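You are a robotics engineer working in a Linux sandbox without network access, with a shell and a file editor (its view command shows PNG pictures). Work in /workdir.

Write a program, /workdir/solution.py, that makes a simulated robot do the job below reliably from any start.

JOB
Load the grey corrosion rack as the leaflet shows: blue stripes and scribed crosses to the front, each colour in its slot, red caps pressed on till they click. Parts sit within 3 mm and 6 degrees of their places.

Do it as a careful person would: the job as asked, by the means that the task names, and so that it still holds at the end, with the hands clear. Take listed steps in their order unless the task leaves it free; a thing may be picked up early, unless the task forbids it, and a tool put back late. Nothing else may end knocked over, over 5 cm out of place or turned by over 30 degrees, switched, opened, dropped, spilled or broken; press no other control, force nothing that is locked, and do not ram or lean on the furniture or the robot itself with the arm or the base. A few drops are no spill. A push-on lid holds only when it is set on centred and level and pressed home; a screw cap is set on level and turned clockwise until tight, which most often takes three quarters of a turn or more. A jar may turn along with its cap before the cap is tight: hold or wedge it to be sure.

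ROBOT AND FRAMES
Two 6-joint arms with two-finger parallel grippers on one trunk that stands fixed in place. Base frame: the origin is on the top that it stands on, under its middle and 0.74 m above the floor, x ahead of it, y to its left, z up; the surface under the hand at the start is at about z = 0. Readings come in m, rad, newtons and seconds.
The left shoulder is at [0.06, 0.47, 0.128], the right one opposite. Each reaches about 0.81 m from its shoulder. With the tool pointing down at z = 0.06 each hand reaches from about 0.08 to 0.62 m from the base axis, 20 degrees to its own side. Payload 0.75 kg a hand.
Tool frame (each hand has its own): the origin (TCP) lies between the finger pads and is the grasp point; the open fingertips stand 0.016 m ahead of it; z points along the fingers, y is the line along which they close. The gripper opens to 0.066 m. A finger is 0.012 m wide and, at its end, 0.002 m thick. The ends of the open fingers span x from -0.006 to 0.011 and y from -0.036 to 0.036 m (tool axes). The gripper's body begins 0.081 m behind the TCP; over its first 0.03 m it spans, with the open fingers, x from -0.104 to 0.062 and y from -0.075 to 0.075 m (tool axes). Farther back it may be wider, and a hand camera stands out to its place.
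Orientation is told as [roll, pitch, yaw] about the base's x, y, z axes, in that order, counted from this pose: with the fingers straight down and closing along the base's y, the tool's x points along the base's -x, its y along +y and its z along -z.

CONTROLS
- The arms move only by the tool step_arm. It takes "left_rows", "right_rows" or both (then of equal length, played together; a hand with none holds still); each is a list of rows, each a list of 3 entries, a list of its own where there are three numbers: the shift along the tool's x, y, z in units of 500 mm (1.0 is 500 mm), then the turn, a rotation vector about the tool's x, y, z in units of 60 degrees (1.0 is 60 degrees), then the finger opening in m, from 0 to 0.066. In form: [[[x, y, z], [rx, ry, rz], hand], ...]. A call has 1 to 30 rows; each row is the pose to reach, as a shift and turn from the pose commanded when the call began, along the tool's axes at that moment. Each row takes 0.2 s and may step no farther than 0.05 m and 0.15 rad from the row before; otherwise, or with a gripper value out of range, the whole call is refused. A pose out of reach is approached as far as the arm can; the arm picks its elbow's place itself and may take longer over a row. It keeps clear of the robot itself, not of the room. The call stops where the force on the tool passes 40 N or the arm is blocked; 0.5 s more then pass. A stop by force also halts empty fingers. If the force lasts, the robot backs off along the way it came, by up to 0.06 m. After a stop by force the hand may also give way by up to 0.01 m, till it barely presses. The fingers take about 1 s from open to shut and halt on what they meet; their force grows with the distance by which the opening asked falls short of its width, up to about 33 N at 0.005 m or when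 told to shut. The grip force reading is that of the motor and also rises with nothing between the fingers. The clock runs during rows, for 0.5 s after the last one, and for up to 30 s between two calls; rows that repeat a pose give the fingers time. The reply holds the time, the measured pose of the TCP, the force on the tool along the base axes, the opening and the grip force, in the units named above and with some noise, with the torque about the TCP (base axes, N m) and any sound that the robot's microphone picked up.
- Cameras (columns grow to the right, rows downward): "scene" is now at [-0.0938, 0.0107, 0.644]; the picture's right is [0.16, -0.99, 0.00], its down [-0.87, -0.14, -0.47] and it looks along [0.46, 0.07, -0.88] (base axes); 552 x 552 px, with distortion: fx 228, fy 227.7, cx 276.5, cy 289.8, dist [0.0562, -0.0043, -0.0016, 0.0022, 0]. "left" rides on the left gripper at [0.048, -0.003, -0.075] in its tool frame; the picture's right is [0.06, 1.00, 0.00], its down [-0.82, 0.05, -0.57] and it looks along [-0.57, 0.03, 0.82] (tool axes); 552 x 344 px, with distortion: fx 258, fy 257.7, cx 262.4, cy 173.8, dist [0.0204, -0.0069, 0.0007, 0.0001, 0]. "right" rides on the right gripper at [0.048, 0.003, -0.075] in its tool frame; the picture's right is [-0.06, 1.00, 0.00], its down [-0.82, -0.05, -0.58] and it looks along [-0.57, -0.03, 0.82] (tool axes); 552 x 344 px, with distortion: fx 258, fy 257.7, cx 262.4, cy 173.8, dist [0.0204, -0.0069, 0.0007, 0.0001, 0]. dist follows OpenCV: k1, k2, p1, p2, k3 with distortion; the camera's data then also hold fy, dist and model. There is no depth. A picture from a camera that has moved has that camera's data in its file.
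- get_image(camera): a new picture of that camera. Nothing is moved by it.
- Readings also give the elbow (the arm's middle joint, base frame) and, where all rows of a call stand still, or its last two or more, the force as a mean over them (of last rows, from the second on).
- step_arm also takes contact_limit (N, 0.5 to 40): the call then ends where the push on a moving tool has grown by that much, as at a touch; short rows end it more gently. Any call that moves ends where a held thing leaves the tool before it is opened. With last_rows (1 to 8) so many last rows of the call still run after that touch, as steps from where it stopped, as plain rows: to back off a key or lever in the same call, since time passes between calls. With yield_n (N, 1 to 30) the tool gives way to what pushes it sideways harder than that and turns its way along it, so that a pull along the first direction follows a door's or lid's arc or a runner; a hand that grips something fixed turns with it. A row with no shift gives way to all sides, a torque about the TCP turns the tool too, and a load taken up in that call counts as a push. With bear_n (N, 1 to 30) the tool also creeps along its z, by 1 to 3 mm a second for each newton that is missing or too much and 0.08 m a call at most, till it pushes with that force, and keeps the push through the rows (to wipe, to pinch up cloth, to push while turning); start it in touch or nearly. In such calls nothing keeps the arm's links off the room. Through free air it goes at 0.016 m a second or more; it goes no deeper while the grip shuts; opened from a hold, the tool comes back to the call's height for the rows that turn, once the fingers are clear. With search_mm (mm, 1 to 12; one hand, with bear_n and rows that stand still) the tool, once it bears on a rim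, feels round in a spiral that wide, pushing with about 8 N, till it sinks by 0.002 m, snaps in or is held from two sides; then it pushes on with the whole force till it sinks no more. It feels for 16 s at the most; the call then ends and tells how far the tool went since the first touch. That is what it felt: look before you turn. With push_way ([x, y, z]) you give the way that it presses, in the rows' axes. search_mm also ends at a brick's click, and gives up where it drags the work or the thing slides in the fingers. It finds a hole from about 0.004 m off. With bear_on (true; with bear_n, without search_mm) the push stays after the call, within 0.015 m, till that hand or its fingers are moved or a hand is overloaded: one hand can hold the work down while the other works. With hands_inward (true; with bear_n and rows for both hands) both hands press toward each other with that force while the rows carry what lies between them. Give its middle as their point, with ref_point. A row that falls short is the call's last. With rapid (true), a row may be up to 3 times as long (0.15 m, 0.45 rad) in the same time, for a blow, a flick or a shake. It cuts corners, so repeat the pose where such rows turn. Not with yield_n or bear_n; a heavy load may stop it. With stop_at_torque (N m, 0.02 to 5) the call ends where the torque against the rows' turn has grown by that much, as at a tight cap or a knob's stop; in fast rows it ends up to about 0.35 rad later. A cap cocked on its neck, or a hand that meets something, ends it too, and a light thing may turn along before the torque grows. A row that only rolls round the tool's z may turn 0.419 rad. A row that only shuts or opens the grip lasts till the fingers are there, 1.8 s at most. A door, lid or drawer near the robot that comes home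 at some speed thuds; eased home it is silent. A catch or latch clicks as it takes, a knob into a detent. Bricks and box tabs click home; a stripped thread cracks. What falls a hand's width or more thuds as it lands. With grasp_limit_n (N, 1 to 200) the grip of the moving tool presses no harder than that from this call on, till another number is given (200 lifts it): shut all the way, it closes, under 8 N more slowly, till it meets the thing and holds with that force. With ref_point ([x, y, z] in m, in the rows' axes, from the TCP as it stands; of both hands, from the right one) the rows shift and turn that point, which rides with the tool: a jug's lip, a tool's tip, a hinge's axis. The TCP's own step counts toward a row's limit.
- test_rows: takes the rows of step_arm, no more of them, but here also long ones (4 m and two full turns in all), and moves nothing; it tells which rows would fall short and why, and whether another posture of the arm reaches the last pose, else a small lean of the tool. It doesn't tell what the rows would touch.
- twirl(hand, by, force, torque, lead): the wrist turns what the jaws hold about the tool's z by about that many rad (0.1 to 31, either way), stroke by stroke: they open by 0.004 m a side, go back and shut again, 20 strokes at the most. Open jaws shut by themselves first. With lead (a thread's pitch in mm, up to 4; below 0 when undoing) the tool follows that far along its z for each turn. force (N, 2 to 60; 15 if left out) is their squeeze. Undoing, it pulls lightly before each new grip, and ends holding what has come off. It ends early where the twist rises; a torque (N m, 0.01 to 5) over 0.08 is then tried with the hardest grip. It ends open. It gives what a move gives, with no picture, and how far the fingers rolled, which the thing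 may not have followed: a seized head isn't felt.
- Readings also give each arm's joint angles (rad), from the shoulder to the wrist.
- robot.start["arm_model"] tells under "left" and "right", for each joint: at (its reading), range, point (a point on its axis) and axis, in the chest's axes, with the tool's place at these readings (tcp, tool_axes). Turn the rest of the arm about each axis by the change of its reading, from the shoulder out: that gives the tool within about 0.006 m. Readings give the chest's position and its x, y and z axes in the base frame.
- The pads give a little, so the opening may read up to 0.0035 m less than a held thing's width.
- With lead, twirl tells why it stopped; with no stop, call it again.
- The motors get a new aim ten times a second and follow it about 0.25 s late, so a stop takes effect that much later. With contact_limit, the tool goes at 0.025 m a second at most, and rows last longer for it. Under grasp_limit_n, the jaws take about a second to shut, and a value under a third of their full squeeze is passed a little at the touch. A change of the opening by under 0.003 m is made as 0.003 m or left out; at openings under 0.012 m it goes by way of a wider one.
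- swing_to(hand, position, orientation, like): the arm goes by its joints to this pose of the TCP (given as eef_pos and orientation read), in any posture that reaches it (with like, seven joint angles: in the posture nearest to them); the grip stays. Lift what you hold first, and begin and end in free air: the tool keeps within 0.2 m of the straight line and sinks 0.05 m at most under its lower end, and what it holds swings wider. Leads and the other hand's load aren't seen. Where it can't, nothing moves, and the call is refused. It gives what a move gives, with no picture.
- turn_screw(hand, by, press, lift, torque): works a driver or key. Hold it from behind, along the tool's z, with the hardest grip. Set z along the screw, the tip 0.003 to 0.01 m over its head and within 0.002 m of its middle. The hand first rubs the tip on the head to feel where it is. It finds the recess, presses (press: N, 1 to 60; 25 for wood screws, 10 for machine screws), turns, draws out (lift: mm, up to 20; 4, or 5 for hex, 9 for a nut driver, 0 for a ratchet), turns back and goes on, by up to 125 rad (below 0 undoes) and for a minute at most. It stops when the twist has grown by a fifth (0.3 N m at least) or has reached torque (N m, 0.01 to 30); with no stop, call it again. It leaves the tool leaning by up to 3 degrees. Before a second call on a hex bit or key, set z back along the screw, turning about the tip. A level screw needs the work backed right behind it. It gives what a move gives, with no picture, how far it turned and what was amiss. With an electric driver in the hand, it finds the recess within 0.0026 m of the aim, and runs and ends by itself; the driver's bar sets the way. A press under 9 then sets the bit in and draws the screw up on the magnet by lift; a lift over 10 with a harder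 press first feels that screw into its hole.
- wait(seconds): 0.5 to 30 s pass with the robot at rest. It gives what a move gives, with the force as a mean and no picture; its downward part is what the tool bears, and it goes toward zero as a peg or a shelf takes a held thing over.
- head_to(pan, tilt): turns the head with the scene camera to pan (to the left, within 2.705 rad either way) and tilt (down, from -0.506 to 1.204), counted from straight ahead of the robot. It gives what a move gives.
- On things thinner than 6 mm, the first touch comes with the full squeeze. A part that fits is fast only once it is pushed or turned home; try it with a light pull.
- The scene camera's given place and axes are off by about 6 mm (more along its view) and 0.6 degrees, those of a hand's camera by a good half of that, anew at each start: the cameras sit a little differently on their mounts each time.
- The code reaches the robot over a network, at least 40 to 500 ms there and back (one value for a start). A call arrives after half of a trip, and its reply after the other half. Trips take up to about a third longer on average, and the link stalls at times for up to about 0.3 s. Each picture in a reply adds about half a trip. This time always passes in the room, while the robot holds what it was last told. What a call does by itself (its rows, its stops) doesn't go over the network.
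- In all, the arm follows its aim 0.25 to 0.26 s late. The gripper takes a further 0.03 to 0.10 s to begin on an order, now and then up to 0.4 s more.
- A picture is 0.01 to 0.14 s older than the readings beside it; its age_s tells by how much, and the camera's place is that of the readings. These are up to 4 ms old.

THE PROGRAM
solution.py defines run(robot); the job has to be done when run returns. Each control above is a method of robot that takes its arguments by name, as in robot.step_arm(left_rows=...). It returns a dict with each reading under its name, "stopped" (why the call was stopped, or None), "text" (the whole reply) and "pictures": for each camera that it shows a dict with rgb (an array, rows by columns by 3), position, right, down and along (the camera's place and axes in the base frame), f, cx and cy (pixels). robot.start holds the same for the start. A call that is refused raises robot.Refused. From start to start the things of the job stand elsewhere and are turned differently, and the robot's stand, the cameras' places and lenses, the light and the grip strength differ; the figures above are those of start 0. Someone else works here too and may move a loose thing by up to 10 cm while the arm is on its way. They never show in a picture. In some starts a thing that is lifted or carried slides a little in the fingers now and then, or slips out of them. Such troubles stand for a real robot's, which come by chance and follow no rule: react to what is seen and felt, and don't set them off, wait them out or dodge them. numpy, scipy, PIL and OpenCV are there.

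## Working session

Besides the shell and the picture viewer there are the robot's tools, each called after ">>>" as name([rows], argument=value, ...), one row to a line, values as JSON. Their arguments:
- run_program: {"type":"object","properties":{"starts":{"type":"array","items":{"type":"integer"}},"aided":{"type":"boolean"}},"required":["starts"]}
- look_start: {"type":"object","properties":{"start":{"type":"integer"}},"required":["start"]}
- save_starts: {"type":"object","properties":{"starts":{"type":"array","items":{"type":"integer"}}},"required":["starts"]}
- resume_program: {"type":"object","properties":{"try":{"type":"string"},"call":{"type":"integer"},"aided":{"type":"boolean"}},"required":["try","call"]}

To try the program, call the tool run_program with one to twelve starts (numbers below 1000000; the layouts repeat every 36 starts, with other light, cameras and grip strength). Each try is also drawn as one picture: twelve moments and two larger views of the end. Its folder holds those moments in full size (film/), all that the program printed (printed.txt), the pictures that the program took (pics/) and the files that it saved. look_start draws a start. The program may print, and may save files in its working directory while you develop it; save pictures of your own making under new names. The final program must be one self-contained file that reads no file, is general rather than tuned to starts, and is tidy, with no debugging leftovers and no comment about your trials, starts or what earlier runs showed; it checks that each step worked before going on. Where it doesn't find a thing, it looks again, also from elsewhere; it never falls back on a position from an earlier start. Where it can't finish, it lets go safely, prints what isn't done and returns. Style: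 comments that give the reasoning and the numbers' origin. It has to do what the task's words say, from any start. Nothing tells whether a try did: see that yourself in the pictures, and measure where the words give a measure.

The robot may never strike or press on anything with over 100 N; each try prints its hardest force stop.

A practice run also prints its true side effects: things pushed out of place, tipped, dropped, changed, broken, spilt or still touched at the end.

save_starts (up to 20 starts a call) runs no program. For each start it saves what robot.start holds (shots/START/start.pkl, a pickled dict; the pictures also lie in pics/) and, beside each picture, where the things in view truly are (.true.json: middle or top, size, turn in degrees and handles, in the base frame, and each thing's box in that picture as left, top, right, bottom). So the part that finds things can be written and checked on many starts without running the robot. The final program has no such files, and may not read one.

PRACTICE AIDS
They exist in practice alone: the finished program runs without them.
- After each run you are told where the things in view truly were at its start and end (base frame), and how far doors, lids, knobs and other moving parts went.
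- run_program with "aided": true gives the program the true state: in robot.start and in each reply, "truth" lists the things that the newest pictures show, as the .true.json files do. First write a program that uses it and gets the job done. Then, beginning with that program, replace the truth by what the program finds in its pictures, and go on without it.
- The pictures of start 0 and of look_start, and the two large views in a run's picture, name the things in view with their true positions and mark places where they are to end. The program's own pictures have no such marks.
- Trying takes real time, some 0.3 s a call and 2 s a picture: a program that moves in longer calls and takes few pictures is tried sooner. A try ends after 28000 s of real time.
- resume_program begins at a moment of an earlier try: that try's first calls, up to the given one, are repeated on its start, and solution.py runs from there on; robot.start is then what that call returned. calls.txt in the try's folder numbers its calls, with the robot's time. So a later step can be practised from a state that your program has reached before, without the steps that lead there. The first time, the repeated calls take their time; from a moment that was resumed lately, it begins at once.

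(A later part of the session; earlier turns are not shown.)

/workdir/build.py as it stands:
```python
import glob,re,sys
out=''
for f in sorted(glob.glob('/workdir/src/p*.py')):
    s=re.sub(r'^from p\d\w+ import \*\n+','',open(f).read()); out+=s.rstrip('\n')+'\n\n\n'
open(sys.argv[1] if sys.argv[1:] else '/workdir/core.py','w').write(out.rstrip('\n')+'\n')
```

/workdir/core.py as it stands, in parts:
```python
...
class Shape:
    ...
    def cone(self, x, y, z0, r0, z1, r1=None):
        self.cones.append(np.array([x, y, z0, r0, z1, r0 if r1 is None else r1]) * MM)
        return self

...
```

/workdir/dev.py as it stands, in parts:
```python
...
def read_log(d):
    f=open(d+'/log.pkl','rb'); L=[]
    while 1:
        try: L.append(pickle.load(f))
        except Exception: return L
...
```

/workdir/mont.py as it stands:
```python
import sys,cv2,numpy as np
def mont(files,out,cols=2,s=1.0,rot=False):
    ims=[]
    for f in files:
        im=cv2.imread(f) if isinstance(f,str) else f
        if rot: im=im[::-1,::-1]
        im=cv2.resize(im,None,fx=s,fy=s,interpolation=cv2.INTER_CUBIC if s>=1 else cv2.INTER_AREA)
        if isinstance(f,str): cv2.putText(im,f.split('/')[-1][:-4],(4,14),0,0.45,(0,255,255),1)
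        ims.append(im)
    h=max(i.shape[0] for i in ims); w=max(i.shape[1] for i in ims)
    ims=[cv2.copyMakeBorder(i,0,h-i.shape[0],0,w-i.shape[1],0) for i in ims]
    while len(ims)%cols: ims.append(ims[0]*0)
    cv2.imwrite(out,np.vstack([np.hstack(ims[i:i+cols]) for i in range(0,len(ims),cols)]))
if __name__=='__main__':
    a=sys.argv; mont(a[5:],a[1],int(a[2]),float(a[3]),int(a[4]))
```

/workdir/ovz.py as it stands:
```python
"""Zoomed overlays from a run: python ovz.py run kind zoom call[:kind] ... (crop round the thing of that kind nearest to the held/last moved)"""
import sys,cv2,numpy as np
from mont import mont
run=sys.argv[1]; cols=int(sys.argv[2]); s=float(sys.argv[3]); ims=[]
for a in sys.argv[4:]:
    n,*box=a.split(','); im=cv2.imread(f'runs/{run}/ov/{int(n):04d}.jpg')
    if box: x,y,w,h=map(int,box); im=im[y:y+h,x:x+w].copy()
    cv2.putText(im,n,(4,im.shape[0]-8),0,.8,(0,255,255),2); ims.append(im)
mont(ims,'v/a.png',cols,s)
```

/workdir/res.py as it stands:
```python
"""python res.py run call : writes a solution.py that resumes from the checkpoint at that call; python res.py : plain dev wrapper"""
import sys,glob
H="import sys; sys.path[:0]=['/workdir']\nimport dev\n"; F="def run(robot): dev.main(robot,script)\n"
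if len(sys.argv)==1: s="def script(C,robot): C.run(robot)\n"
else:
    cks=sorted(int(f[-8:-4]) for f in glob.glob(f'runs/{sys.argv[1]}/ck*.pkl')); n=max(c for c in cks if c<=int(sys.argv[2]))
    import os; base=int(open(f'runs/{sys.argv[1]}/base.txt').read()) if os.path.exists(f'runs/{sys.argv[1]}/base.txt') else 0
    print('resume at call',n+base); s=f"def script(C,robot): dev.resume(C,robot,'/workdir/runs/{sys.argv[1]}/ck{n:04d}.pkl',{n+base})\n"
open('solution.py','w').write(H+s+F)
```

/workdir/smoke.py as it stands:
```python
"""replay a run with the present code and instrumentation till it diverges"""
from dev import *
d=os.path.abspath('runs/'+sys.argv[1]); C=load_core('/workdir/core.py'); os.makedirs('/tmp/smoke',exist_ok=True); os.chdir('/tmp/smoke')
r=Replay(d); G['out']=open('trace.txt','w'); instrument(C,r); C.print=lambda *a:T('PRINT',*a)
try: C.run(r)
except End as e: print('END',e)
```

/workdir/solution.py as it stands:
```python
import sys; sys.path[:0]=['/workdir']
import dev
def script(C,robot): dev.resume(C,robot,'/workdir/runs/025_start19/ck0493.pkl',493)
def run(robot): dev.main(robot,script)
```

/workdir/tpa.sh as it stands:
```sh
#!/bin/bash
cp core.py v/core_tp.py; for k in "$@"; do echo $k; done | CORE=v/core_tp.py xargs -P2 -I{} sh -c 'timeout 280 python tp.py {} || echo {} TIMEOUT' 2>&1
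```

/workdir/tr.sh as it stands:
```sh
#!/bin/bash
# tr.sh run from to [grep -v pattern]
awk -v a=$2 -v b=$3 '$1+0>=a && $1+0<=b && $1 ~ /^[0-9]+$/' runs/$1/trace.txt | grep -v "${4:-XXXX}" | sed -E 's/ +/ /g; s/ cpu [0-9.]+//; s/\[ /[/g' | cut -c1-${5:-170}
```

```bash
cd /workdir && python - <<'E'
import dev
L=dev.read_log('runs/026_start19')
for i in (821,857,858):
    n,a,r=L[i][:3]
    print(i,n,{k:v for k,v in r.items() if k in ('left_ft_force','stopped')},[k for k in r if not k.startswith(('left','right'))],str(r.get('text'))[:330])
E
```

```text
821 step_arm {'stopped': None, 'left_ft_force': [0.1, -2.8, -1.0]} ['stopped', 'text', 'clock', 'chest position', 'chest axes', 'head pan, tilt', 'pictures'] clock: 2507.7
left_eef_pos: [0.11, 0.3081, 0.0193]
left_orientation: [-0.003, 0.002, -2.644]
left_ft_force: [0.1, -2.8, -1.0]
left_wrist_torque: [0.19, -0.02, -0.04]
left_opening: 0.064
left_grip_force: 0.0
left_joint angles: [1.272, -0.335, 0.0, 2.69, -0.002, 0.789, -1.372]
left_elbow: [0.048, 0.511, 0.4309]
right_eef_pos: [0.2
857 step_arm {'stopped': None, 'left_ft_force': [-0.1, -0.6, 4.5]} ['stopped', 'text', 'clock', 'chest position', 'chest axes', 'head pan, tilt', 'pictures'] clock: 2590.1
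left_eef_pos: [0.1094, 0.3085, 0.0338]
left_orientation: [-0.005, 0.002, -2.637]
left_ft_force: [-0.1, -0.6, 4.5]
left_wrist_torque: [0.28, 0.07, 0.02]
left_opening: 0.0655
left_grip_force: 0.1
left_joint angles: [1.276, -0.387, 0.0, 2.665, -0.002, 0.869, -1.36]
left_elbow: [0.0431, 0.526, 0.4278]
left hand out of 
858 step_arm {'stopped': None, 'left_ft_force': [-1.6, 1.8, -2.1]} ['stopped', 'text', 'clock', 'chest position', 'chest axes', 'head pan, tilt', 'pictures'] clock: 2593.0
left_eef_pos: [0.109, 0.3093, 0.1044]
left_orientation: [-0.021, 0.005, -2.639]
left_ft_force: [-1.6, 1.8, -2.1]
left_wrist_torque: [-0.13, -0.04, -0.02]
left_opening: 0.0655
left_grip_force: 0.1
left_joint angles: [1.276, -0.552, 0.0, 2.501, 0.0, 1.215, -1.363]
left_elbow: [0.0291, 0.5719, 0.415]
right_eef_pos: [0
```

```bash
cd /workdir && python - <<'E'
import dev,glob,re,collections
L=dev.read_log('runs/026_start19')
print([l for l in L[857][2]['text'].split('\n') if 'out of' in l], [k for k in L[857][2]])
cnt=collections.Counter()
for d in sorted(glob.glob('runs/02[3456]*')):
    try: L=dev.read_log(d)
    except Exception as e: continue
    for i,e in enumerate(L):
        if isinstance(e[2],dict):
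            for l in str(e[2].get('text','')).split('\n'):
                if 'out of' in l: cnt[d[5:],re.sub(r'[\d.]+','#',l)[:110]]+=1
for k,v in cnt.items(): print(k,v)
E
```

```text
["left hand out of reach, approached as far as the arm can: row 2 (row 2: the arm would meet the robot's body; short by 0.003 m and 0.0 rad)"] ['stopped', 'text', 'clock', 'left_eef_pos', 'left_orientation', 'left_ft_force', 'left_wrist_torque', 'left_opening', 'left_grip_force', 'left_joint angles', 'left_elbow', 'left hand out of reach, approached as far as the arm can', 'right_eef_pos', 'right_orientation', 'right_ft_force', 'right_wrist_torque', 'right_opening', 'right_grip_force', 'right_joint angles', 'right_elbow', "left joints allow a turn about the tool's z of", 'chest position', 'chest axes', 'head pan, tilt', 'pictures']
('026_start19', "left hand out of reach, approached as far as the arm can: row # (row #: the arm would meet the robot's body; s") 3
```

```bash
cd /workdir && python pa.py <<'E'
@@ 2
        self.aim, self.anchored = aim, not reply["stopped"]
        if reply["stopped"]:
====
        why = reply["stopped"] or "out of reach" in reply["text"] and "a row was out of its reach"
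        self.aim, self.anchored = aim, not why
        if why:
@@ 2
was stopped: {reply['stopped']}")
====
was stopped: {why}")
@@ 3
    """The arms' bases and the head's pole."""
====
    """The arms' bases, with the room that the robot keeps round their plates, and the head's pole."""
@@ 3
shape.cone(60, y, 0, 110, 25)
====
shape.cone(60, y, 0, 122, 25)
E
grep -n "text" tp.py smoke.py rp.py | head -5; ./tpa.sh 0 19 2>&1 | tail -3; python res.py 026_start19 182; ls runs/026_start19/ck01* | tr '\n' ' '; cat runs/026_start19/base.txt; sed -n '/^def resume/,/^def main/p' dev.py | cut -c1-200
```

```text
0 rR2 rR1 cR4 cR2 tL2 tR0 fL1 fR1 bL3 bL1 pL3 pL1 pL1 pL3 pL0 pL0 pL1 pL1 cpu 41
19 rR0 rR0 cR6 cR6 tR1 tR0 fL0 fR0 bL4 bL1 pL1 pR3 pL2 pL2 pL3 pL3 pL1 pL0 pL1 cpu 40
resume at call 675
runs/026_start19/ck0109.pkl runs/026_start19/ck0169.pkl runs/026_start19/ck0182.pkl 493def resume(C,robot,path,base):
    open('base.txt','w').write(str(base))
    j,a=load(C,path,robot); fresh=C.Job(robot)
    for k,v in vars(fresh).items(): vars(j).setdefault(k,v)
    for arm,f in zip(j.arms,fresh.arms):
        for k,v in vars(f).items(): vars(arm).setdefault(k,v)
    for t in j.things:
        for k,v in vars(C.Thing(t.kind,t.local)).items(): vars(t).setdefault(k,v)
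        t.failures=[]
    for k in [k for k in j.seats if k[1] in C.ROWS and not any(j.occupant(s) for s in j.seats[k])]: del j.seats[k]
    j.attempts.clear()
    if j.lost: j.recover()
    j.begin=lambda:None; C.Job.__getstate__=lambda s:{k:v for k,v in vars(s).items() if k!='begin'}
    J=C.Job
    class Once:
        def __call__(s,robot): C.Job=J; return j
    C.Job=Once(); C.run(robot)
```

>>> resume_program(try="026_start19", call=675)

```text
start 19: the program ran to its end; ended at 2416 s after 502 calls; force stops 0; side effects: none; picture: runs/027_start19/film.png
truly, at the start (base frame, m): slotted bar middle [0.398, 0.341, 0.011], turned 89.0 degrees; slotted bar middle [0.57, 0.26, 0.011], turned -93.0 degrees; scribed panel middle [0.239, 0.39, 0.051], turned -64.0 degrees; scribed panel middle [0.182, 0.361, 0.051], turned -64.0 degrees; scribed panel middle [0.292, 0.282, 0.051], turned -64.0 degrees; scribed panel middle [0.235, 0.254, 0.051], turned -64.0 degrees; scribed panel middle [0.319, 0.229, 0.051], turned -64.0 degrees; scribed panel middle [0.262, 0.2, 0.051], turned -64.0 degrees; scribed panel middle [0.266, 0.336, 0.051], turned -64.0 degrees; scribed panel middle [0.208, 0.308, 0.051], turned -64.0 degrees; rod sample middle [0.269, -0.366, 0.057], turned -96.0 degrees; measuring tube middle [0.436, -0.309, 0.06], turned -96.0 degrees; fog funnel middle [0.189, -0.048, 0.036], turned -133.0 degrees; rod sample middle [0.265, -0.416, 0.057], turned -96.0 degrees; measuring tube middle [0.426, -0.405, 0.06], turned -96.0 degrees; fog funnel middle [0.218, -0.502, 0.036], turned 92.0 degrees
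truly, at the end (base frame, m): slotted bar middle [0.354, -0.056, 0.034], turned -90.0 degrees; slotted bar middle [0.288, -0.055, 0.034], turned -90.0 degrees; scribed panel middle [0.297, 0.035, 0.064], turned -90.0 degrees; scribed panel middle [0.136, 0.32, 0.001], turned -64.0 degrees; scribed panel middle [0.297, -0.084, 0.064], turned -90.0 degrees; scribed panel middle [0.297, -0.144, 0.064], turned -90.0 degrees; scribed panel middle [0.364, 0.034, 0.064], turned -90.0 degrees; scribed panel middle [0.364, -0.026, 0.064], turned -90.0 degrees; scribed panel middle [0.363, -0.086, 0.064], turned -90.0 degrees; scribed panel middle [0.363, -0.146, 0.064], turned -90.0 degrees; rod sample middle [0.43, -0.09, 0.07], turned 157.0 degrees; measuring tube middle [0.43, 0.057, 0.073], turned -61.0 degrees; fog funnel middle [0.43, 0.057, 0.12], turned -98.0 degrees; rod sample middle [0.43, -0.02, 0.07], turned -143.0 degrees; measuring tube middle [0.43, -0.167, 0.073], turned -66.0 degrees; fog funnel middle [0.43, -0.167, 0.121], turned 152.0 degrees
Trying again, as no hand can bring a rod to its seat. x1; Trying again, as no hand can bring a panel to its seat. x5; Not done: panels of the front row. x1
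```

```bash
cd /workdir && grep "INJECT\|MOVE\|PRINT\|!!\|make_out\|shove\|sits.*red" runs/027_start19/trace.txt | sed -E 's/ +/ /g; s/ q [\[0].*//' | cut -c1-130 | head -50
```

```text
 0 0 PRINT Trying again, as no hand can bring a rod to its seat.
 14 1378 make_out rod 0.55 [365.3 -3.6 29. ] [-0.01, 1.0, -0.0] cpu 10.0
 23 1403 make_out rod 0.37 [247.1 47.4 3.4] [-0.0, -1.0, -0.03] cpu 9.4
 32 1426 make_out rod 0.59 [ 286.1 -213.3 3.8] [1.0, 0.02, -0.0] cpu 10.1
 41 1450 make_out rod 0.55 [ 233.3 -335.7 7. ] [0.09, 0.99, 0.07] cpu 12.3
 50 1476 make_out rod 0.75 [ 264.2 -356. 57.8] [-0.03, 0.16, 0.99] cpu 12.2
 50 1476 MOVE right rod [ 265. -363. 11.] -> [426. -89. 22.] cost 0.2 (g0.0 pick 0.0 put 0.2) slant 0 cam high open 30 depth 26
 77 1532 MOVE right cap [ 265. -295. 18.] -> [ 190. -120. 7.] cost 6.7 (g4.4 pick 1.3 put 1.0) slant 90 cam low open 32 depth 0
 102 1602 MOVE right cap [ 190. -121. 7.] -> [427. -90. 103.] cost 5.6 (g3.0 pick 2.2 put 0.3) slant 60 cam low open 29 depth 12
 152 1685 !! step_arm None snap
 160 1716 shove red panel -> None cpu 0.2
 170 1748 shove red panel -> None cpu 0.2
 180 1780 shove red panel -> None cpu 0.2
 190 1811 shove red panel -> None cpu 0.2
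 194 1816 MOVE left red panel [194. 286. 1.] -> [205. 308. 13.] cost 11.3 (g6.4 pick 2.2 put 2.7) slant 90 cam low open 58 depth 1
 229 1896 sits red panel 0.69 askew False cross [nan, nan]
 229 1896 MOVE left red panel [202. 305. 14.] -> [ 346. -145. 29.] cost 5.4 (g3.3 pick 0.0 put 2.1) slant 40 cam high open 28 dept
 259 1953 sits red panel 0.75 askew False cross [0.5, 2.26]
 259 1953 MOVE left black panel [264. 337. 14.] -> [346. -85. 30.] cost 2.1 (g0.6 pick 0.2 put 1.4) slant 30 cam low open 28 depth
 296 2013 MOVE left green panel [261. 201. 13.] -> [346. -24. 30.] cost 1.8 (g0.2 pick 0.0 put 1.5) slant 20 cam low open 28 depth
 324 2056 MOVE left yellow panel [316. 230. 14.] -> [346. 35. 29.] cost 3.1 (g0.1 pick 0.0 put 3.0) slant 10 cam low open 28 depth
 350 2096 MOVE left green panel [230. 255. 14.] -> [ 281. -145. 29.] cost 3.1 (g1.0 pick 1.6 put 0.5) slant 40 cam low open 28 dep
 377 2139 MOVE left yellow panel [288. 285. 14.] -> [280. -85. 30.] cost 0.7 (g0.6 pick 0.1 put 0.1) slant 30 cam low open 28 dept
 403 2180 PRINT Trying again, as no hand can bring a panel to its seat.
 417 2210 make_out red panel 0.82 [133.5 321.5 1.3] [0.89, 0.45, -0.0] cpu 9.3
 417 2210 PRINT Trying again, as no hand can bring a panel to its seat.
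 429 2240 make_out red panel 0.80 [133.5 322. 1.4] [0.89, 0.45, -0.0] cpu 9.1
 429 2240 PRINT Trying again, as no hand can bring a panel to its seat.
 441 2270 make_out red panel 0.85 [133.6 321.7 1.3] [0.89, 0.45, 0.0] cpu 8.9
 441 2270 PRINT Trying again, as no hand can bring a panel to its seat.
 453 2299 make_out red panel 0.93 [133.4 322.3 1.4] [0.9, 0.44, 0.0] cpu 9.3
 453 2299 PRINT Trying again, as no hand can bring a panel to its seat.
 465 2330 make_out red panel 0.86 [133.9 321.9 1.3] [0.89, 0.45, 0.0] cpu 9.5
 465 2330 MOVE left black panel [235. 392. 15.] -> [280. 36. 30.] cost 0.7 (g0.0 pick 0.0 put 0.7) slant 0 cam high open 28 depth 
 500 2405 sits red panel 0.82 askew False cross [1.44, 1.69]
 502 2416 PRINT Not done: panels of the front row.
```

```bash
cd /workdir && python pa.py <<'E'
@@ 3
shape.cone(60, y, 0, 122, 25)
====
shape.cone(60, y, 0, 114, 25)
E
./tr.sh 027_start19 203 216 'wait\|get_image\|xxx' 130 | head -24; ls runs/027_start19/ov | awk -F. '$1>200 && $1<220' | tr '\n' ' '
```

```text
 203 1836 line [0.2 0.3 -0. ] 2mrad gap 49.2 ~
 208 1858 fingers 66 -> 65.5
 210 1859 fit red panel 1v 0.79 [-0.4 -0.7 -0. -0. -0. 1.5]
0210.jpg 0216.jpg 0217.jpg 
```

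```bash
cd /workdir && python ovz.py 027_start19 1 0.7 210
```

```text
(no output)
```

View /workdir/v/a.png

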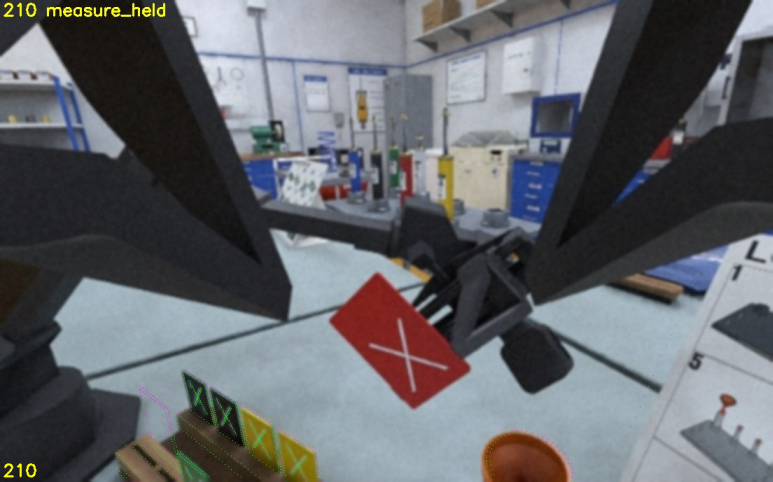

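```bash
cd /workdir && python build.py && python res.py && python smoke.py 024_start12 2>&1 | tail -1; mkdir -p v/src_028 && cp src/*.py v/src_028/
```

```text
END 79 wanted swing_to None
```

>>> run_program(starts=[22,23,24,25,26,27,28,29])

```text
start 22: the program ran to its end; ended at 1337 s after 768 calls; force stops 0; side effects: none; picture: runs/028_start22/film.png
truly, at the start (base frame, m): slotted bar middle [0.423, 0.245, 0.011], turned -88.0 degrees; slotted bar middle [0.496, 0.242, 0.011], turned -85.0 degrees; scribed panel middle [0.244, 0.315, 0.051], turned -63.0 degrees; scribed panel middle [0.186, 0.286, 0.051], turned -63.0 degrees; scribed panel middle [0.298, 0.208, 0.051], turned -63.0 degrees; scribed panel middle [0.24, 0.179, 0.051], turned -63.0 degrees; scribed panel middle [0.325, 0.154, 0.051], turned -63.0 degrees; scribed panel middle [0.267, 0.126, 0.051], turned -63.0 degrees; scribed panel middle [0.271, 0.261, 0.051], turned -63.0 degrees; scribed panel middle [0.213, 0.233, 0.051], turned -63.0 degrees; rod sample middle [0.28, -0.44, 0.057], turned -90.0 degrees; measuring tube middle [0.44, -0.367, 0.06], turned -90.0 degrees; fog funnel middle [0.624, -0.36, 0.036], turned -109.0 degrees; rod sample middle [0.28, -0.49, 0.057], turned -90.0 degrees; measuring tube middle [0.44, -0.463, 0.06], turned -90.0 degrees; fog funnel middle [0.411, -0.553, 0.036], turned -29.0 degrees
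truly, at the end (base frame, m): slotted bar middle [0.288, -0.105, 0.034], turned -90.0 degrees; slotted bar middle [0.354, -0.105, 0.034], turned -90.0 degrees; scribed panel middle [0.297, -0.014, 0.064], turned -90.0 degrees; scribed panel middle [0.364, -0.194, 0.064], turned -90.0 degrees; scribed panel middle [0.297, -0.135, 0.064], turned -90.0 degrees; scribed panel middle [0.297, -0.195, 0.064], turned -90.0 degrees; scribed panel middle [0.363, -0.015, 0.064], turned -90.0 degrees; scribed panel middle [0.363, -0.075, 0.064], turned -90.0 degrees; scribed panel middle [0.364, -0.135, 0.064], turned -90.0 degrees; scribed panel middle [0.297, -0.075, 0.064], turned -90.0 degrees; rod sample middle [0.43, -0.14, 0.07], turned -45.0 degrees; measuring tube middle [0.43, -0.217, 0.073], turned -75.0 degrees; fog funnel middle [0.43, -0.217, 0.12], turned 45.0 degrees; rod sample middle [0.43, -0.07, 0.07], turned -15.0 degrees; measuring tube middle [0.43, 0.007, 0.073], turned -45.0 degrees; fog funnel middle [0.43, 0.007, 0.12], turned 45.0 degrees
Trying again, as the funnel is not where it was. x1; The rack is loaded. x1

start 23: the program ran to its end; ended at 1398 s after 701 calls; force stops 0; side effects: none; picture: runs/028_start23/film.png
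truly, at the start (base frame, m): slotted bar middle [0.331, 0.357, 0.011], turned 90.0 degrees; slotted bar middle [0.47, 0.264, 0.011], turned 90.0 degrees; scribed panel middle [0.249, 0.36, 0.051], turned -90.0 degrees; scribed panel middle [0.185, 0.36, 0.051], turned -90.0 degrees; scribed panel middle [0.249, 0.24, 0.051], turned -90.0 degrees; scribed panel middle [0.185, 0.24, 0.051], turned -90.0 degrees; scribed panel middle [0.25, 0.18, 0.051], turned -90.0 degrees; scribed panel middle [0.186, 0.18, 0.051], turned -90.0 degrees; scribed panel middle [0.249, 0.3, 0.051], turned -90.0 degrees; scribed panel middle [0.185, 0.3, 0.051], turned -90.0 degrees; rod sample middle [0.288, -0.419, 0.057], turned -95.0 degrees; measuring tube middle [0.454, -0.361, 0.06], turned -95.0 degrees; fog funnel middle [0.347, -0.307, 0.046], turned -2.0 degrees; rod sample middle [0.283, -0.469, 0.057], turned -95.0 degrees; measuring tube middle [0.445, -0.457, 0.06], turned -95.0 degrees; fog funnel middle [0.036, -0.242, 0.036], turned -61.0 degrees
truly, at the end (base frame, m): slotted bar middle [0.238, -0.055, 0.034], turned -90.0 degrees; slotted bar middle [0.304, -0.055, 0.034], turned -90.0 degrees; scribed panel middle [0.247, 0.035, 0.064], turned -90.0 degrees; scribed panel middle [0.247, -0.025, 0.064], turned -90.0 degrees; scribed panel middle [0.247, -0.086, 0.064], turned -90.0 degrees; scribed panel middle [0.248, -0.146, 0.064], turned -90.0 degrees; scribed panel middle [0.313, 0.035, 0.064], turned -90.0 degrees; scribed panel middle [0.313, -0.024, 0.064], turned -90.0 degrees; scribed panel middle [0.313, -0.085, 0.064], turned -90.0 degrees; scribed panel middle [0.314, -0.146, 0.064], turned -90.0 degrees; rod sample middle [0.38, -0.09, 0.07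], turned -58.0 degrees; measuring tube middle [0.38, 0.057, 0.073], turned -47.0 degrees; fog funnel middle [0.38, 0.057, 0.12], turned 43.0 degrees; rod sample middle [0.38, -0.02, 0.07], turned -39.0 degrees; measuring tube middle [0.38, -0.167, 0.073], turned -63.0 degrees; fog funnel middle [0.38, -0.167, 0.121], turned -106.0 degrees
Trying again, as the black panel has slid in the fingers. x1; Trying again, as the yellow panel has slid in the fingers. x2; The rack is loaded. x1

start 24: the program ran to its end; ended at 1157 s after 715 calls; force stops 0; side effects: none; picture: runs/028_start24/film.png
truly, at the start (base frame, m): slotted bar middle [0.385, 0.342, 0.011], turned -90.0 degrees; slotted bar middle [0.536, 0.347, 0.011], turned -81.0 degrees; scribed panel middle [0.243, 0.37, 0.051], turned -71.0 degrees; scribed panel middle [0.183, 0.349, 0.051], turned -71.0 degrees; scribed panel middle [0.283, 0.257, 0.051], turned -71.0 degrees; scribed panel middle [0.222, 0.236, 0.051], turned -71.0 degrees; scribed panel middle [0.302, 0.2, 0.051], turned -71.0 degrees; scribed panel middle [0.242, 0.179, 0.051], turned -71.0 degrees; scribed panel middle [0.263, 0.314, 0.051], turned -71.0 degrees; scribed panel middle [0.203, 0.293, 0.051], turned -71.0 degrees; rod sample middle [0.272, -0.364, 0.057], turned -91.0 degrees; measuring tube middle [0.433, -0.295, 0.06], turned -91.0 degrees; fog funnel middle [0.117, -0.142, 0.036], turned -44.0 degrees; rod sample middle [0.271, -0.414, 0.057], turned -91.0 degrees; measuring tube middle [0.431, -0.391, 0.06], turned -91.0 degrees; fog funnel middle [0.108, -0.31, 0.036], turned 147.0 degrees
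truly, at the end (base frame, m): slotted bar middle [0.304, -0.055, 0.034], turned -90.0 degrees; slotted bar middle [0.238, -0.055, 0.034], turned -90.0 degrees; scribed panel middle [0.248, 0.034, 0.064], turned -90.0 degrees; scribed panel middle [0.248, -0.026, 0.064], turned -90.0 degrees; scribed panel middle [0.247, -0.085, 0.064], turned -90.0 degrees; scribed panel middle [0.247, -0.146, 0.064], turned -90.0 degrees; scribed panel middle [0.313, 0.035, 0.064], turned -90.0 degrees; scribed panel middle [0.313, -0.026, 0.064], turned -90.0 degrees; scribed panel middle [0.313, -0.085, 0.064], turned -90.0 degrees; scribed panel middle [0.313, -0.145, 0.064], turned -90.0 degrees; rod sample middle [0.38, -0.09, 0.07], turned -57.0 degrees; measuring tube middle [0.38, -0.167, 0.073], turned -75.0 degrees; fog funnel middle [0.38, -0.167, 0.121], turned 37.0 degrees; rod sample middle [0.38, -0.02, 0.07], turned -89.0 degrees; measuring tube middle [0.38, 0.057, 0.073], turned -45.0 degrees; fog funnel middle [0.38, 0.057, 0.12], turned -136.0 degrees
Trying again, as the rod has slid in the fingers. x1; Trying again, as the funnel is not where it was. x1; Trying again, as the left arm was stopped: stopped in row 6 (left hand x1; Trying again, as the yellow panel lies otherwise than it seemed. x1; Trying again, as the yellow panel has slid in the fingers. x1; Trying again, as the red panel lies otherwise than it seemed. x2; The rack is loaded. x1

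start 25: the program ran to its end; ended at 1286 s after 725 calls; force stops 0; side effects: none; picture: runs/028_start25/film.png
truly, at the start (base frame, m): slotted bar middle [0.431, 0.272, 0.011], turned -90.0 degrees; slotted bar middle [0.593, 0.252, 0.011], turned 68.0 degrees; scribed panel middle [0.303, 0.328, 0.051], turned -95.0 degrees; scribed panel middle [0.24, 0.333, 0.051], turned -95.0 degrees; scribed panel middle [0.293, 0.208, 0.051], turned -95.0 degrees; scribed panel middle [0.23, 0.214, 0.051], turned -95.0 degrees; scribed panel middle [0.288, 0.149, 0.051], turned -95.0 degrees; scribed panel middle [0.225, 0.154, 0.051], turned -95.0 degrees; scribed panel middle [0.298, 0.268, 0.051], turned -95.0 degrees; scribed panel middle [0.235, 0.274, 0.051], turned -95.0 degrees; rod sample middle [0.324, -0.459, 0.057], turned -72.0 degrees; measuring tube middle [0.455, -0.341, 0.06], turned -72.0 degrees; fog funnel middle [0.181, -0.051, 0.036], turned -64.0 degrees; measuring tube middle [0.484, -0.432, 0.06], turned -72.0 degrees; fog funnel middle [0.153, -0.298, 0.036], turned -25.0 degrees; masking cap middle [0.298, -0.315, 0.01], turned 112.0 degrees
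truly, at the end (base frame, m): slotted bar middle [0.354, -0.105, 0.034], turned -90.0 degrees; slotted bar middle [0.288, -0.104, 0.034], turned -90.0 degrees; scribed panel middle [0.363, -0.134, 0.064], turned -90.0 degrees; scribed panel middle [0.363, -0.194, 0.064], turned -90.0 degrees; scribed panel middle [0.297, -0.135, 0.064], turned -90.0 degrees; scribed panel middle [0.297, -0.195, 0.064], turned -90.0 degrees; scribed panel middle [0.363, -0.014, 0.064], turned -90.0 degrees; scribed panel middle [0.363, -0.075, 0.064], turned -90.0 degrees; scribed panel middle [0.297, -0.014, 0.064], turned -90.0 degrees; scribed panel middle [0.297, -0.075, 0.064], turned -90.0 degrees; rod sample middle [0.43, -0.07, 0.07], turned -45.0 degrees; measuring tube middle [0.43, 0.007, 0.073], turned -48.0 degrees; fog funnel middle [0.43, 0.007, 0.121], turned -34.0 degrees; rod sample middle [0.43, -0.14, 0.07], turned -30.0 degrees; measuring tube middle [0.43, -0.217, 0.073], turned -45.0 degrees; fog funnel middle [0.43, -0.217, 0.121], turned -53.0 degrees
The rack is loaded. x1

start 26: the program ran to its end; ended at 1357 s after 799 calls; force stops 0; side effects: none; picture: runs/028_start26/film.png
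truly, at the start (base frame, m): slotted bar middle [0.43, 0.268, 0.011], turned -91.0 degrees; slotted bar middle [0.481, 0.237, 0.011], turned -90.0 degrees; scribed panel middle [0.351, 0.282, 0.051], turned -116.0 degrees; scribed panel middle [0.293, 0.31, 0.051], turned -116.0 degrees; scribed panel middle [0.298, 0.174, 0.051], turned -116.0 degrees; scribed panel middle [0.241, 0.202, 0.051], turned -116.0 degrees; scribed panel middle [0.272, 0.12, 0.051], turned -116.0 degrees; scribed panel middle [0.215, 0.148, 0.051], turned -116.0 degrees; scribed panel middle [0.325, 0.228, 0.051], turned -116.0 degrees; scribed panel middle [0.267, 0.256, 0.051], turned -116.0 degrees; rod sample middle [0.368, -0.48, 0.057], turned -87.0 degrees; measuring tube middle [0.524, -0.399, 0.06], turned -87.0 degrees; fog funnel middle [0.181, -0.175, 0.036], turned -1.0 degrees; rod sample middle [0.37, -0.53, 0.057], turned -87.0 degrees; measuring tube middle [0.529, -0.494, 0.06], turned -87.0 degrees; fog funnel middle [0.462, -0.352, 0.046], turned -12.0 degrees
truly, at the end (base frame, m): slotted bar middle [0.354, -0.104, 0.034], turned -90.0 degrees; slotted bar middle [0.288, -0.105, 0.034], turned -90.0 degrees; scribed panel middle [0.363, -0.135, 0.064], turned -90.0 degrees; scribed panel middle [0.363, -0.195, 0.064], turned -90.0 degrees; scribed panel middle [0.298, -0.135, 0.064], turned -90.0 degrees; scribed panel middle [0.298, -0.194, 0.064], turned -90.0 degrees; scribed panel middle [0.364, -0.014, 0.064], turned -90.0 degrees; scribed panel middle [0.364, -0.075, 0.064], turned -90.0 degrees; scribed panel middle [0.298, -0.015, 0.064], turned -90.0 degrees; scribed panel middle [0.298, -0.075, 0.064], turned -90.0 degrees; rod sample middle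 [0.43, -0.14, 0.07], turned -45.0 degrees; measuring tube middle [0.43, -0.217, 0.073], turned -60.0 degrees; fog funnel middle [0.43, -0.217, 0.12], turned -30.0 degrees; rod sample middle [0.43, -0.07, 0.07], turned 31.0 degrees; measuring tube middle [0.43, 0.007, 0.073], turned -30.0 degrees; fog funnel middle [0.43, 0.007, 0.12], turned 30.0 degrees
The rack is loaded. x1

start 27: the program ran to its end; ended at 1133 s after 663 calls; force stops 0; side effects: none; picture: runs/028_start27/film.png
truly, at the start (base frame, m): slotted bar middle [0.378, 0.294, 0.011], turned -84.0 degrees; slotted bar middle [0.484, 0.274, 0.011], turned -91.0 degrees; scribed panel middle [0.29, 0.386, 0.051], turned -86.0 degrees; scribed panel middle [0.226, 0.381, 0.051], turned -86.0 degrees; scribed panel middle [0.299, 0.266, 0.051], turned -86.0 degrees; scribed panel middle [0.235, 0.261, 0.051], turned -86.0 degrees; scribed panel middle [0.303, 0.206, 0.051], turned -86.0 degrees; scribed panel middle [0.24, 0.201, 0.051], turned -86.0 degrees; scribed panel middle [0.294, 0.326, 0.051], turned -86.0 degrees; scribed panel middle [0.231, 0.321, 0.051], turned -86.0 degrees; rod sample middle [0.34, -0.366, 0.057], turned -90.0 degrees; measuring tube middle [0.5, -0.293, 0.06], turned -90.0 degrees; fog funnel middle [0.089, -0.211, 0.036], turned -61.0 degrees; rod sample middle [0.34, -0.416, 0.057], turned -90.0 degrees; measuring tube middle [0.5, -0.389, 0.06], turned -90.0 degrees; masking cap middle [0.342, -0.242, 0.017], turned -164.0 degrees
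truly, at the end (base frame, m): slotted bar middle [0.288, -0.054, 0.034], turned -90.0 degrees; slotted bar middle [0.354, -0.055, 0.034], turned -90.0 degrees; scribed panel middle [0.297, 0.036, 0.064], turned -90.0 degrees; scribed panel middle [0.363, -0.146, 0.064], turned -90.0 degrees; scribed panel middle [0.297, -0.085, 0.064], turned -90.0 degrees; scribed panel middle [0.297, -0.144, 0.064], turned -90.0 degrees; scribed panel middle [0.363, 0.034, 0.064], turned -90.0 degrees; scribed panel middle [0.363, -0.026, 0.064], turned -90.0 degrees; scribed panel middle [0.363, -0.085, 0.064], turned -90.0 degrees; scribed panel middle [0.297, -0.024, 0.064], turned -90.0 degrees; rod sample middle [0.43, -0.09, 0.07], turned -59.0 degrees; measuring tube middle [0.43, -0.167, 0.073], turned -63.0 degrees; fog funnel middle [0.43, 0.057, 0.121], turned -2.0 degrees; rod sample middle [0.43, -0.02, 0.07], turned -75.0 degrees; measuring tube middle [0.43, 0.057, 0.073], turned -49.0 degrees; fog funnel middle [0.43, -0.167, 0.121], turned 41.0 degrees
Trying again, as no hand can bring a cap to its seat. x3; Trying again, as the cap lies otherwise than it seemed. x2; Trying again, as the green panel has slid in the fingers. x1; Not done: caps. x1

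start 28: the program ran to its end; ended at 1289 s after 635 calls; force stops 0; side effects: none; picture: runs/028_start28/film.png
truly, at the start (base frame, m): slotted bar middle [0.425, 0.325, 0.011], turned -90.0 degrees; slotted bar middle [0.608, 0.38, 0.011], turned 27.0 degrees; scribed panel middle [0.356, 0.427, 0.051], turned -100.0 degrees; scribed panel middle [0.293, 0.438, 0.051], turned -100.0 degrees; scribed panel middle [0.336, 0.309, 0.051], turned -100.0 degrees; scribed panel middle [0.273, 0.319, 0.051], turned -100.0 degrees; scribed panel middle [0.326, 0.249, 0.051], turned -100.0 degrees; scribed panel middle [0.263, 0.26, 0.051], turned -100.0 degrees; scribed panel middle [0.346, 0.368, 0.051], turned -100.0 degrees; scribed panel middle [0.283, 0.378, 0.051], turned -100.0 degrees; rod sample middle [0.305, -0.308, 0.057], turned -92.0 degrees; measuring tube middle [0.468, -0.241, 0.06], turned -92.0 degrees; fog funnel middle [0.186, -0.187, 0.036], turned -97.0 degrees; rod sample middle [0.303, -0.358, 0.057], turned -92.0 degrees; measuring tube middle [0.464, -0.337, 0.06], turned -92.0 degrees; fog funnel middle [0.254, -0.498, 0.036], turned -155.0 degrees
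truly, at the end (base frame, m): slotted bar middle [0.354, -0.005, 0.034], turned -90.0 degrees; slotted bar middle [0.288, -0.006, 0.034], turned -90.0 degrees; scribed panel middle [0.298, 0.084, 0.064], turned -90.0 degrees; scribed panel middle [0.364, -0.096, 0.064], turned -90.0 degrees; scribed panel middle [0.298, -0.036, 0.064], turned -90.0 degrees; scribed panel middle [0.298, -0.096, 0.064], turned -90.0 degrees; scribed panel middle [0.364, 0.084, 0.064], turned -90.0 degrees; scribed panel middle [0.364, 0.025, 0.064], turned -90.0 degrees; scribed panel middle [0.364, -0.036, 0.064], turned -90.0 degrees; scribed panel middle [0.298, 0.024, 0.064], turned -90.0 degrees; rod sample middle [0.43, -0.04, 0.07], turned -90.0 degrees; measuring tube middle [0.43, 0.107, 0.073], turned -120.0 degrees; fog funnel middle [0.43, 0.107, 0.12], turned -64.0 degrees; rod sample middle [0.43, 0.03, 0.07], turned -61.0 degrees; measuring tube middle [0.43, -0.117, 0.073], turned -75.0 degrees; fog funnel middle [0.43, -0.117, 0.12], turned -107.0 degrees
Trying again, as the red panel lies otherwise than it seemed. x1; The rack is loaded. x1

start 29: the program ran to its end; ended at 1512 s after 975 calls; force stops 2, the hardest at 40 N; side effects: none; picture: runs/028_start29/film.png
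truly, at the start (base frame, m): slotted bar middle [0.395, 0.265, 0.011], turned -103.0 degrees; slotted bar middle [0.605, 0.169, 0.011], turned 144.0 degrees; scribed panel middle [0.291, 0.3, 0.051], turned -108.0 degrees; scribed panel middle [0.23, 0.32, 0.051], turned -108.0 degrees; scribed panel middle [0.255, 0.186, 0.051], turned -108.0 degrees; scribed panel middle [0.194, 0.205, 0.051], turned -108.0 degrees; scribed panel middle [0.237, 0.129, 0.051], turned -108.0 degrees; scribed panel middle [0.176, 0.148, 0.051], turned -108.0 degrees; scribed panel middle [0.273, 0.243, 0.051], turned -108.0 degrees; scribed panel middle [0.212, 0.262, 0.051], turned -108.0 degrees; rod sample middle [0.303, -0.434, 0.057], turned -83.0 degrees; measuring tube middle [0.453, -0.341, 0.06], turned -83.0 degrees; fog funnel middle [0.054, -0.269, 0.036], turned 132.0 degrees; rod sample middle [0.31, -0.484, 0.057], turned -83.0 degrees; measuring tube middle [0.465, -0.436, 0.06], turned -83.0 degrees; fog funnel middle [0.386, -0.492, 0.046], turned -172.0 degrees
truly, at the end (base frame, m): slotted bar middle [0.138, -0.184, 0.011], turned -48.0 degrees; slotted bar middle [0.605, 0.169, 0.011], turned 144.0 degrees; scribed panel middle [0.291, 0.301, 0.051], turned -108.0 degrees; scribed panel middle [0.23, 0.32, 0.051], turned -108.0 degrees; scribed panel middle [0.255, 0.186, 0.051], turned -108.0 degrees; scribed panel middle [0.194, 0.206, 0.051], turned -108.0 degrees; scribed panel middle [0.236, 0.129, 0.051], turned -108.0 degrees; scribed panel middle [0.175, 0.149, 0.051], turned -108.0 degrees; scribed panel middle [0.273, 0.243, 0.051], turned -108.0 degrees; scribed panel middle [0.212, 0.263, 0.051], turned -108.0 degrees; rod sample middle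 [0.395, -0.112, 0.071], turned -53.0 degrees; measuring tube middle [0.385, -0.189, 0.074], turned -85.0 degrees; fog funnel middle [0.386, -0.189, 0.121], turned 65.0 degrees; rod sample middle [0.404, -0.043, 0.071], turned -12.0 degrees; measuring tube middle [0.414, 0.033, 0.074], turned -38.0 degrees; fog funnel middle [0.415, 0.033, 0.121], turned -98.0 degrees
Trying again, as the bar has slid in the fingers. x5; Trying again, as the left arm was stopped: stopped in row 5 (left hand x2; Trying again, as the bar does not go into its seat. x4; Trying again, as the rack is not where it was. x1; While leaving, the bar does not go into its seat. x1; Not done: bars, panels of the rear row, panels of the front row. x1
```

```bash
cd /workdir && cat > ovw.sh <<'E'
#!/bin/bash
# ovw.sh RUN from to [width]
grep "INJECT\|MOVE\|PRINT\|!!\|make_out\|shove\|PRESS" runs/$1/trace.txt | awk -v a=$2 -v b=$3 '$1>=a && $1<=b' | sed -E 's/ +/ /g; s/ q [\[0].*//; s/PRINT Trying again, as/>>/; s/\. / /g; s/\.\]/]/g; s/\[ /[/g' | cut -c1-${4:-130}
E
chmod +x ovw.sh; ./ovw.sh 028_start27 0 300; echo; ./ovw.sh 028_start29 330 975
```

```text
 76 137 MOVE right rod [336 -416 10] -> [429 -22 23] cost 0.2 (g0.1 pick 0.0 put 0.0) slant 15 cam low open 30 depth 26
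 101 177 MOVE right rod [334 -367 10] -> [429 -92 23] cost 0.0 (g0.0 pick 0.0 put 0.0) slant 0 cam high open 30 depth 26
 125 212 MOVE right cap [337 -314 10] -> [429 -22 104] cost 1.4 (g0.9 pick 0.4 put 0.0) slant 15 cam low open 29 depth 12
 153 253 PRESS
 165 268 !! step_arm None snap
 167 271 >> no hand can bring a cap to its seat.
 181 300 make_out cap 0.77 [338.2 -243.4 20.2] [-0.26, 0.96, 0.0] cpu 5.9
 181 300 MOVE right cap [341 -253 20] -> [429 -92 104] cost 5.1 (g3.5 pick 1.4 put 0.2) slant 60 cam high open 29 depth 12
 186 320 >> the cap lies otherwise than it seemed.
 186 320 >> no hand can bring a cap to its seat.
 200 363 make_out cap 0.78 [339.1 -241.8 17.5] [-0.26, 0.97, -0.0] cpu 5.9
 200 363 MOVE right cap [342 -251 18] -> [429 -92 104] cost 6.4 (g4.3 pick 1.6 put 0.4) slant 75 cam low open 29 depth 12
 205 383 >> the cap lies otherwise than it seemed.
 205 383 >> no hand can bring a cap to its seat.
 219 413 make_out cap 0.76 [338.8 -242.3 19 ] [-0.24, 0.96, -0.16] cpu 6.0
 222 423 MOVE right tube [495 -392 10] -> [430 55 23] cost 0.6 (g0.6 pick 0.0 put 0.1) slant 30 cam low open 42 depth 28
 248 464 MOVE right tube [496 -296 10] -> [428 -169 23] cost 0.0 (g0.0 pick 0.0 put 0.0) slant 0 cam high open 42 depth 28
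 276 511 MOVE left funnel [88 -208 0] -> [431 55 85] cost 1.3 (g1.3 pick 0.1 put 0.0) slant 45 cam low open 66 depth 38

 337 544 MOVE left bar [398 263 0] -> [286 -104 24] cost 1.3 (g1.1 pick 0.2 put 0.1) slant 20 cam low open 49 depth 29
 372 602 >> the bar has slid in the fingers.
 373 604 MOVE left bar [292 -96 51] -> [200 -80 0] cost 0.2 (g0.0 pick 0.0 put 0.2) slant 12 cam low open 49 depth 0
 375 612 !! step_arm stopped in row 5 (left hand): the force on the tool passed its limit at 40 N (the readings are from after the
 375 612 >> the left arm was stopped: stopped in row 5 (left hand): the force on the tool passed its limit at 40 N (the readings a
 379 619 !! step_arm stopped in row 5 (left hand): the force on the tool passed its limit at 40 N (the readings are from after the
 379 619 >> the left arm was stopped: stopped in row 5 (left hand): the force on the tool passed its limit at 40 N (the readings a
 396 652 make_out bar 0.83 [271 -61.8 34.8] [0.0, -0.0, 1.0] seat askew cpu 14.7
 399 671 MOVE right bar [271 -61 24] -> [320 -70 23] cost 1.6 (g0.4 pick 0.1 put 1.1) slant 0 cam high open 49 depth 29
 467 769 >> the bar has slid in the fingers.
 468 771 MOVE right bar [319 -66 64] -> [255 -61 24] cost 0.6 (g0.0 pick 0.0 put 0.6) slant 8 cam low open 49 depth 29
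 529 856 >> the bar does not go into its seat.
 530 856 MOVE right bar [252 -55 64] -> [255 -61 25] cost 0.8 (g0.0 pick 0.0 put 0.8) slant 13 cam low open 49 depth 29
 584 929 >> the bar has slid in the fingers.
 585 931 MOVE right bar [255 -54 65] -> [255 -61 25] cost 0.7 (g0.0 pick 0.0 put 0.7) slant 20 cam low open 49 depth 29
 646 1014 >> the bar does not go into its seat.
 647 1015 MOVE right bar [252 -54 65] -> [255 -60 25] cost 0.7 (g0.0 pick 0.0 put 0.7) slant 25 cam low open 49 depth 29
 701 1087 >> the bar has slid in the fingers.
 702 1089 MOVE right bar [255 -51 67] -> [255 -60 25] cost 0.8 (g0.0 pick 0.0 put 0.8) slant 32 cam low open 49 depth 29
 763 1175 >> the bar does not go into its seat.
 764 1176 MOVE right bar [251 -52 66] -> [255 -60 26] cost 1.5 (g0.0 pick 0.0 put 1.5) slant 38 cam low open 49 depth 29
 818 1249 >> the bar has slid in the fingers.
 819 1251 MOVE right bar [257 -54 67] -> [255 -60 26] cost 1.1 (g0.0 pick 0.0 put 1.1) slant 45 cam low open 49 depth 29
 880 1335 >> the bar does not go into its seat.
 892 1364 >> the rack is not where it was.
 907 1404 MOVE right bar [217 -133 245] -> [240 -0 23] cost 1.3 (g0.0 pick 0.0 put 1.3) slant 51 cam low open 49 depth 0
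 969 1495 PRINT While leaving, the bar does not go into its seat.
 975 1512 PRINT Not done: bars, panels of the rear row, panels of the front row.
```

```bash
cd /workdir && ./tr.sh 028_start29 340 380 'fit r\|wait\|get_image' 120 | awk '!/fit bar/ || ++n%6==1' | head -60; ls runs/028_start29/ov | awk -F. '$1>340 && $1<412' | tr '\n' ' '
```

```text
 342 556 fit bar 1v 0.79 [-0.8 -1.9 0.1 -0. 0. 0. ]
 342 556 look_again bar -> True
 343 558 line [-0.2 0.7 -1.1] 6mrad gap 48.9 ~
 344 560 line [-0.6 0.9 -1.7] 5mrad gap 48.9 
 345 561 line [-0. 0. 0.1] 3mrad gap 48.9 
 346 562 fingers 0 -> 31.5
 347 564 line [-1.5 -0.3 -2.1] 9mrad gap 31.5 ~
 351 570 fit bar 2v 0.41 [2.2 0.3 -1.6 -0. -0.2 -0.4]
 351 570 measure_held -> False
 352 573 line [-0. -1.8 -0.4] 6mrad gap 31.5 
 353 574 line [-0.4 0.9 -2.5] 7mrad gap 31.5 
 354 576 line [-0.1 0.3 -2.6] 4mrad gap 31.5 
 355 577 line [-0. 0.3 -2.5] 4mrad gap 31.5 
 356 580 line [0.6 -3.3 5. ] 21mrad gap 31.5 
 357 582 line [1.3 -3.4 18.1] 30mrad gap 31.5 
 358 585 line [-0.8 4.2 -14.5] 30mrad gap 31.5 
 361 586 fit bar 2v 0.74 [-1.3 0. -1.7 0.1 0.2 0.4]
 361 586 measure_held -> False
 362 588 line [-1.5 2.1 -12.5] 31mrad gap 31.5 
 363 590 line [-1.5 2. -13.2] 29mrad gap 31.5 
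 364 592 line [1. 2.9 -10.1] 22mrad gap 31.5 
 365 593 line [0.1 2.9 -13.4] 23mrad gap 31.5 
 366 595 line [1.4 3.3 -10.9] 22mrad gap 31.5 
 367 596 line [3.5 3.2 -0.8] 20mrad gap 31.5 
 368 599 line [3.7 2.9 18.8] 17mrad gap 31.5 
 369 601 line [3.5 4.5 -10.6] 25mrad gap 31.5 
 372 602 fit bar 2v 0.32 [1.2 -1. -1.5 0.4 0.3 -0.4]
 372 602 measure_held -> False
 372 602 PRINT Trying again, as the bar has slid in the fingers.
 372 602 RECOVER
 373 604 fingers 0 -> 31.5
 373 604 choose 
 373 604 MOVE left bar [292. -96. 51.] -> [200. -80. 0.] cost 0.2 (g0.0 pick 0.0 put 0.2) slant 12 cam low open 49 depth
 375 612 !! step_arm stopped in row 5 (left hand): the force on the tool passed its limit at 40 N (the readings are from
 375 612 PRINT Trying again, as the left arm was stopped: stopped in row 5 (left hand): the force on the tool passed its
 375 612 RECOVER
 377 613 fingers 0 -> 31.5
 379 619 !! step_arm stopped in row 5 (left hand): the force on the tool passed its limit at 40 N (the readings are from
 379 619 relocate -> the left arm was stopped: stopped in row 5 (left hand): the force on the tool passed its limit at 4
 379 619 PRINT Trying again, as the left arm was stopped: stopped in row 5 (left hand): the force on the tool passed its
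 379 619 RECOVER
0342.jpg 0350.jpg 0351.jpg 0360.jpg 0361.jpg 0371.jpg 0372.jpg 0384.jpg 0387.jpg 0390.jpg 0393.jpg 0396.jpg 0399.jpg 0405.jpg 
```

```bash
cd /workdir && python ovz.py 028_start29 2 0.8 350 351 360 361
```

```text
(no output)
```

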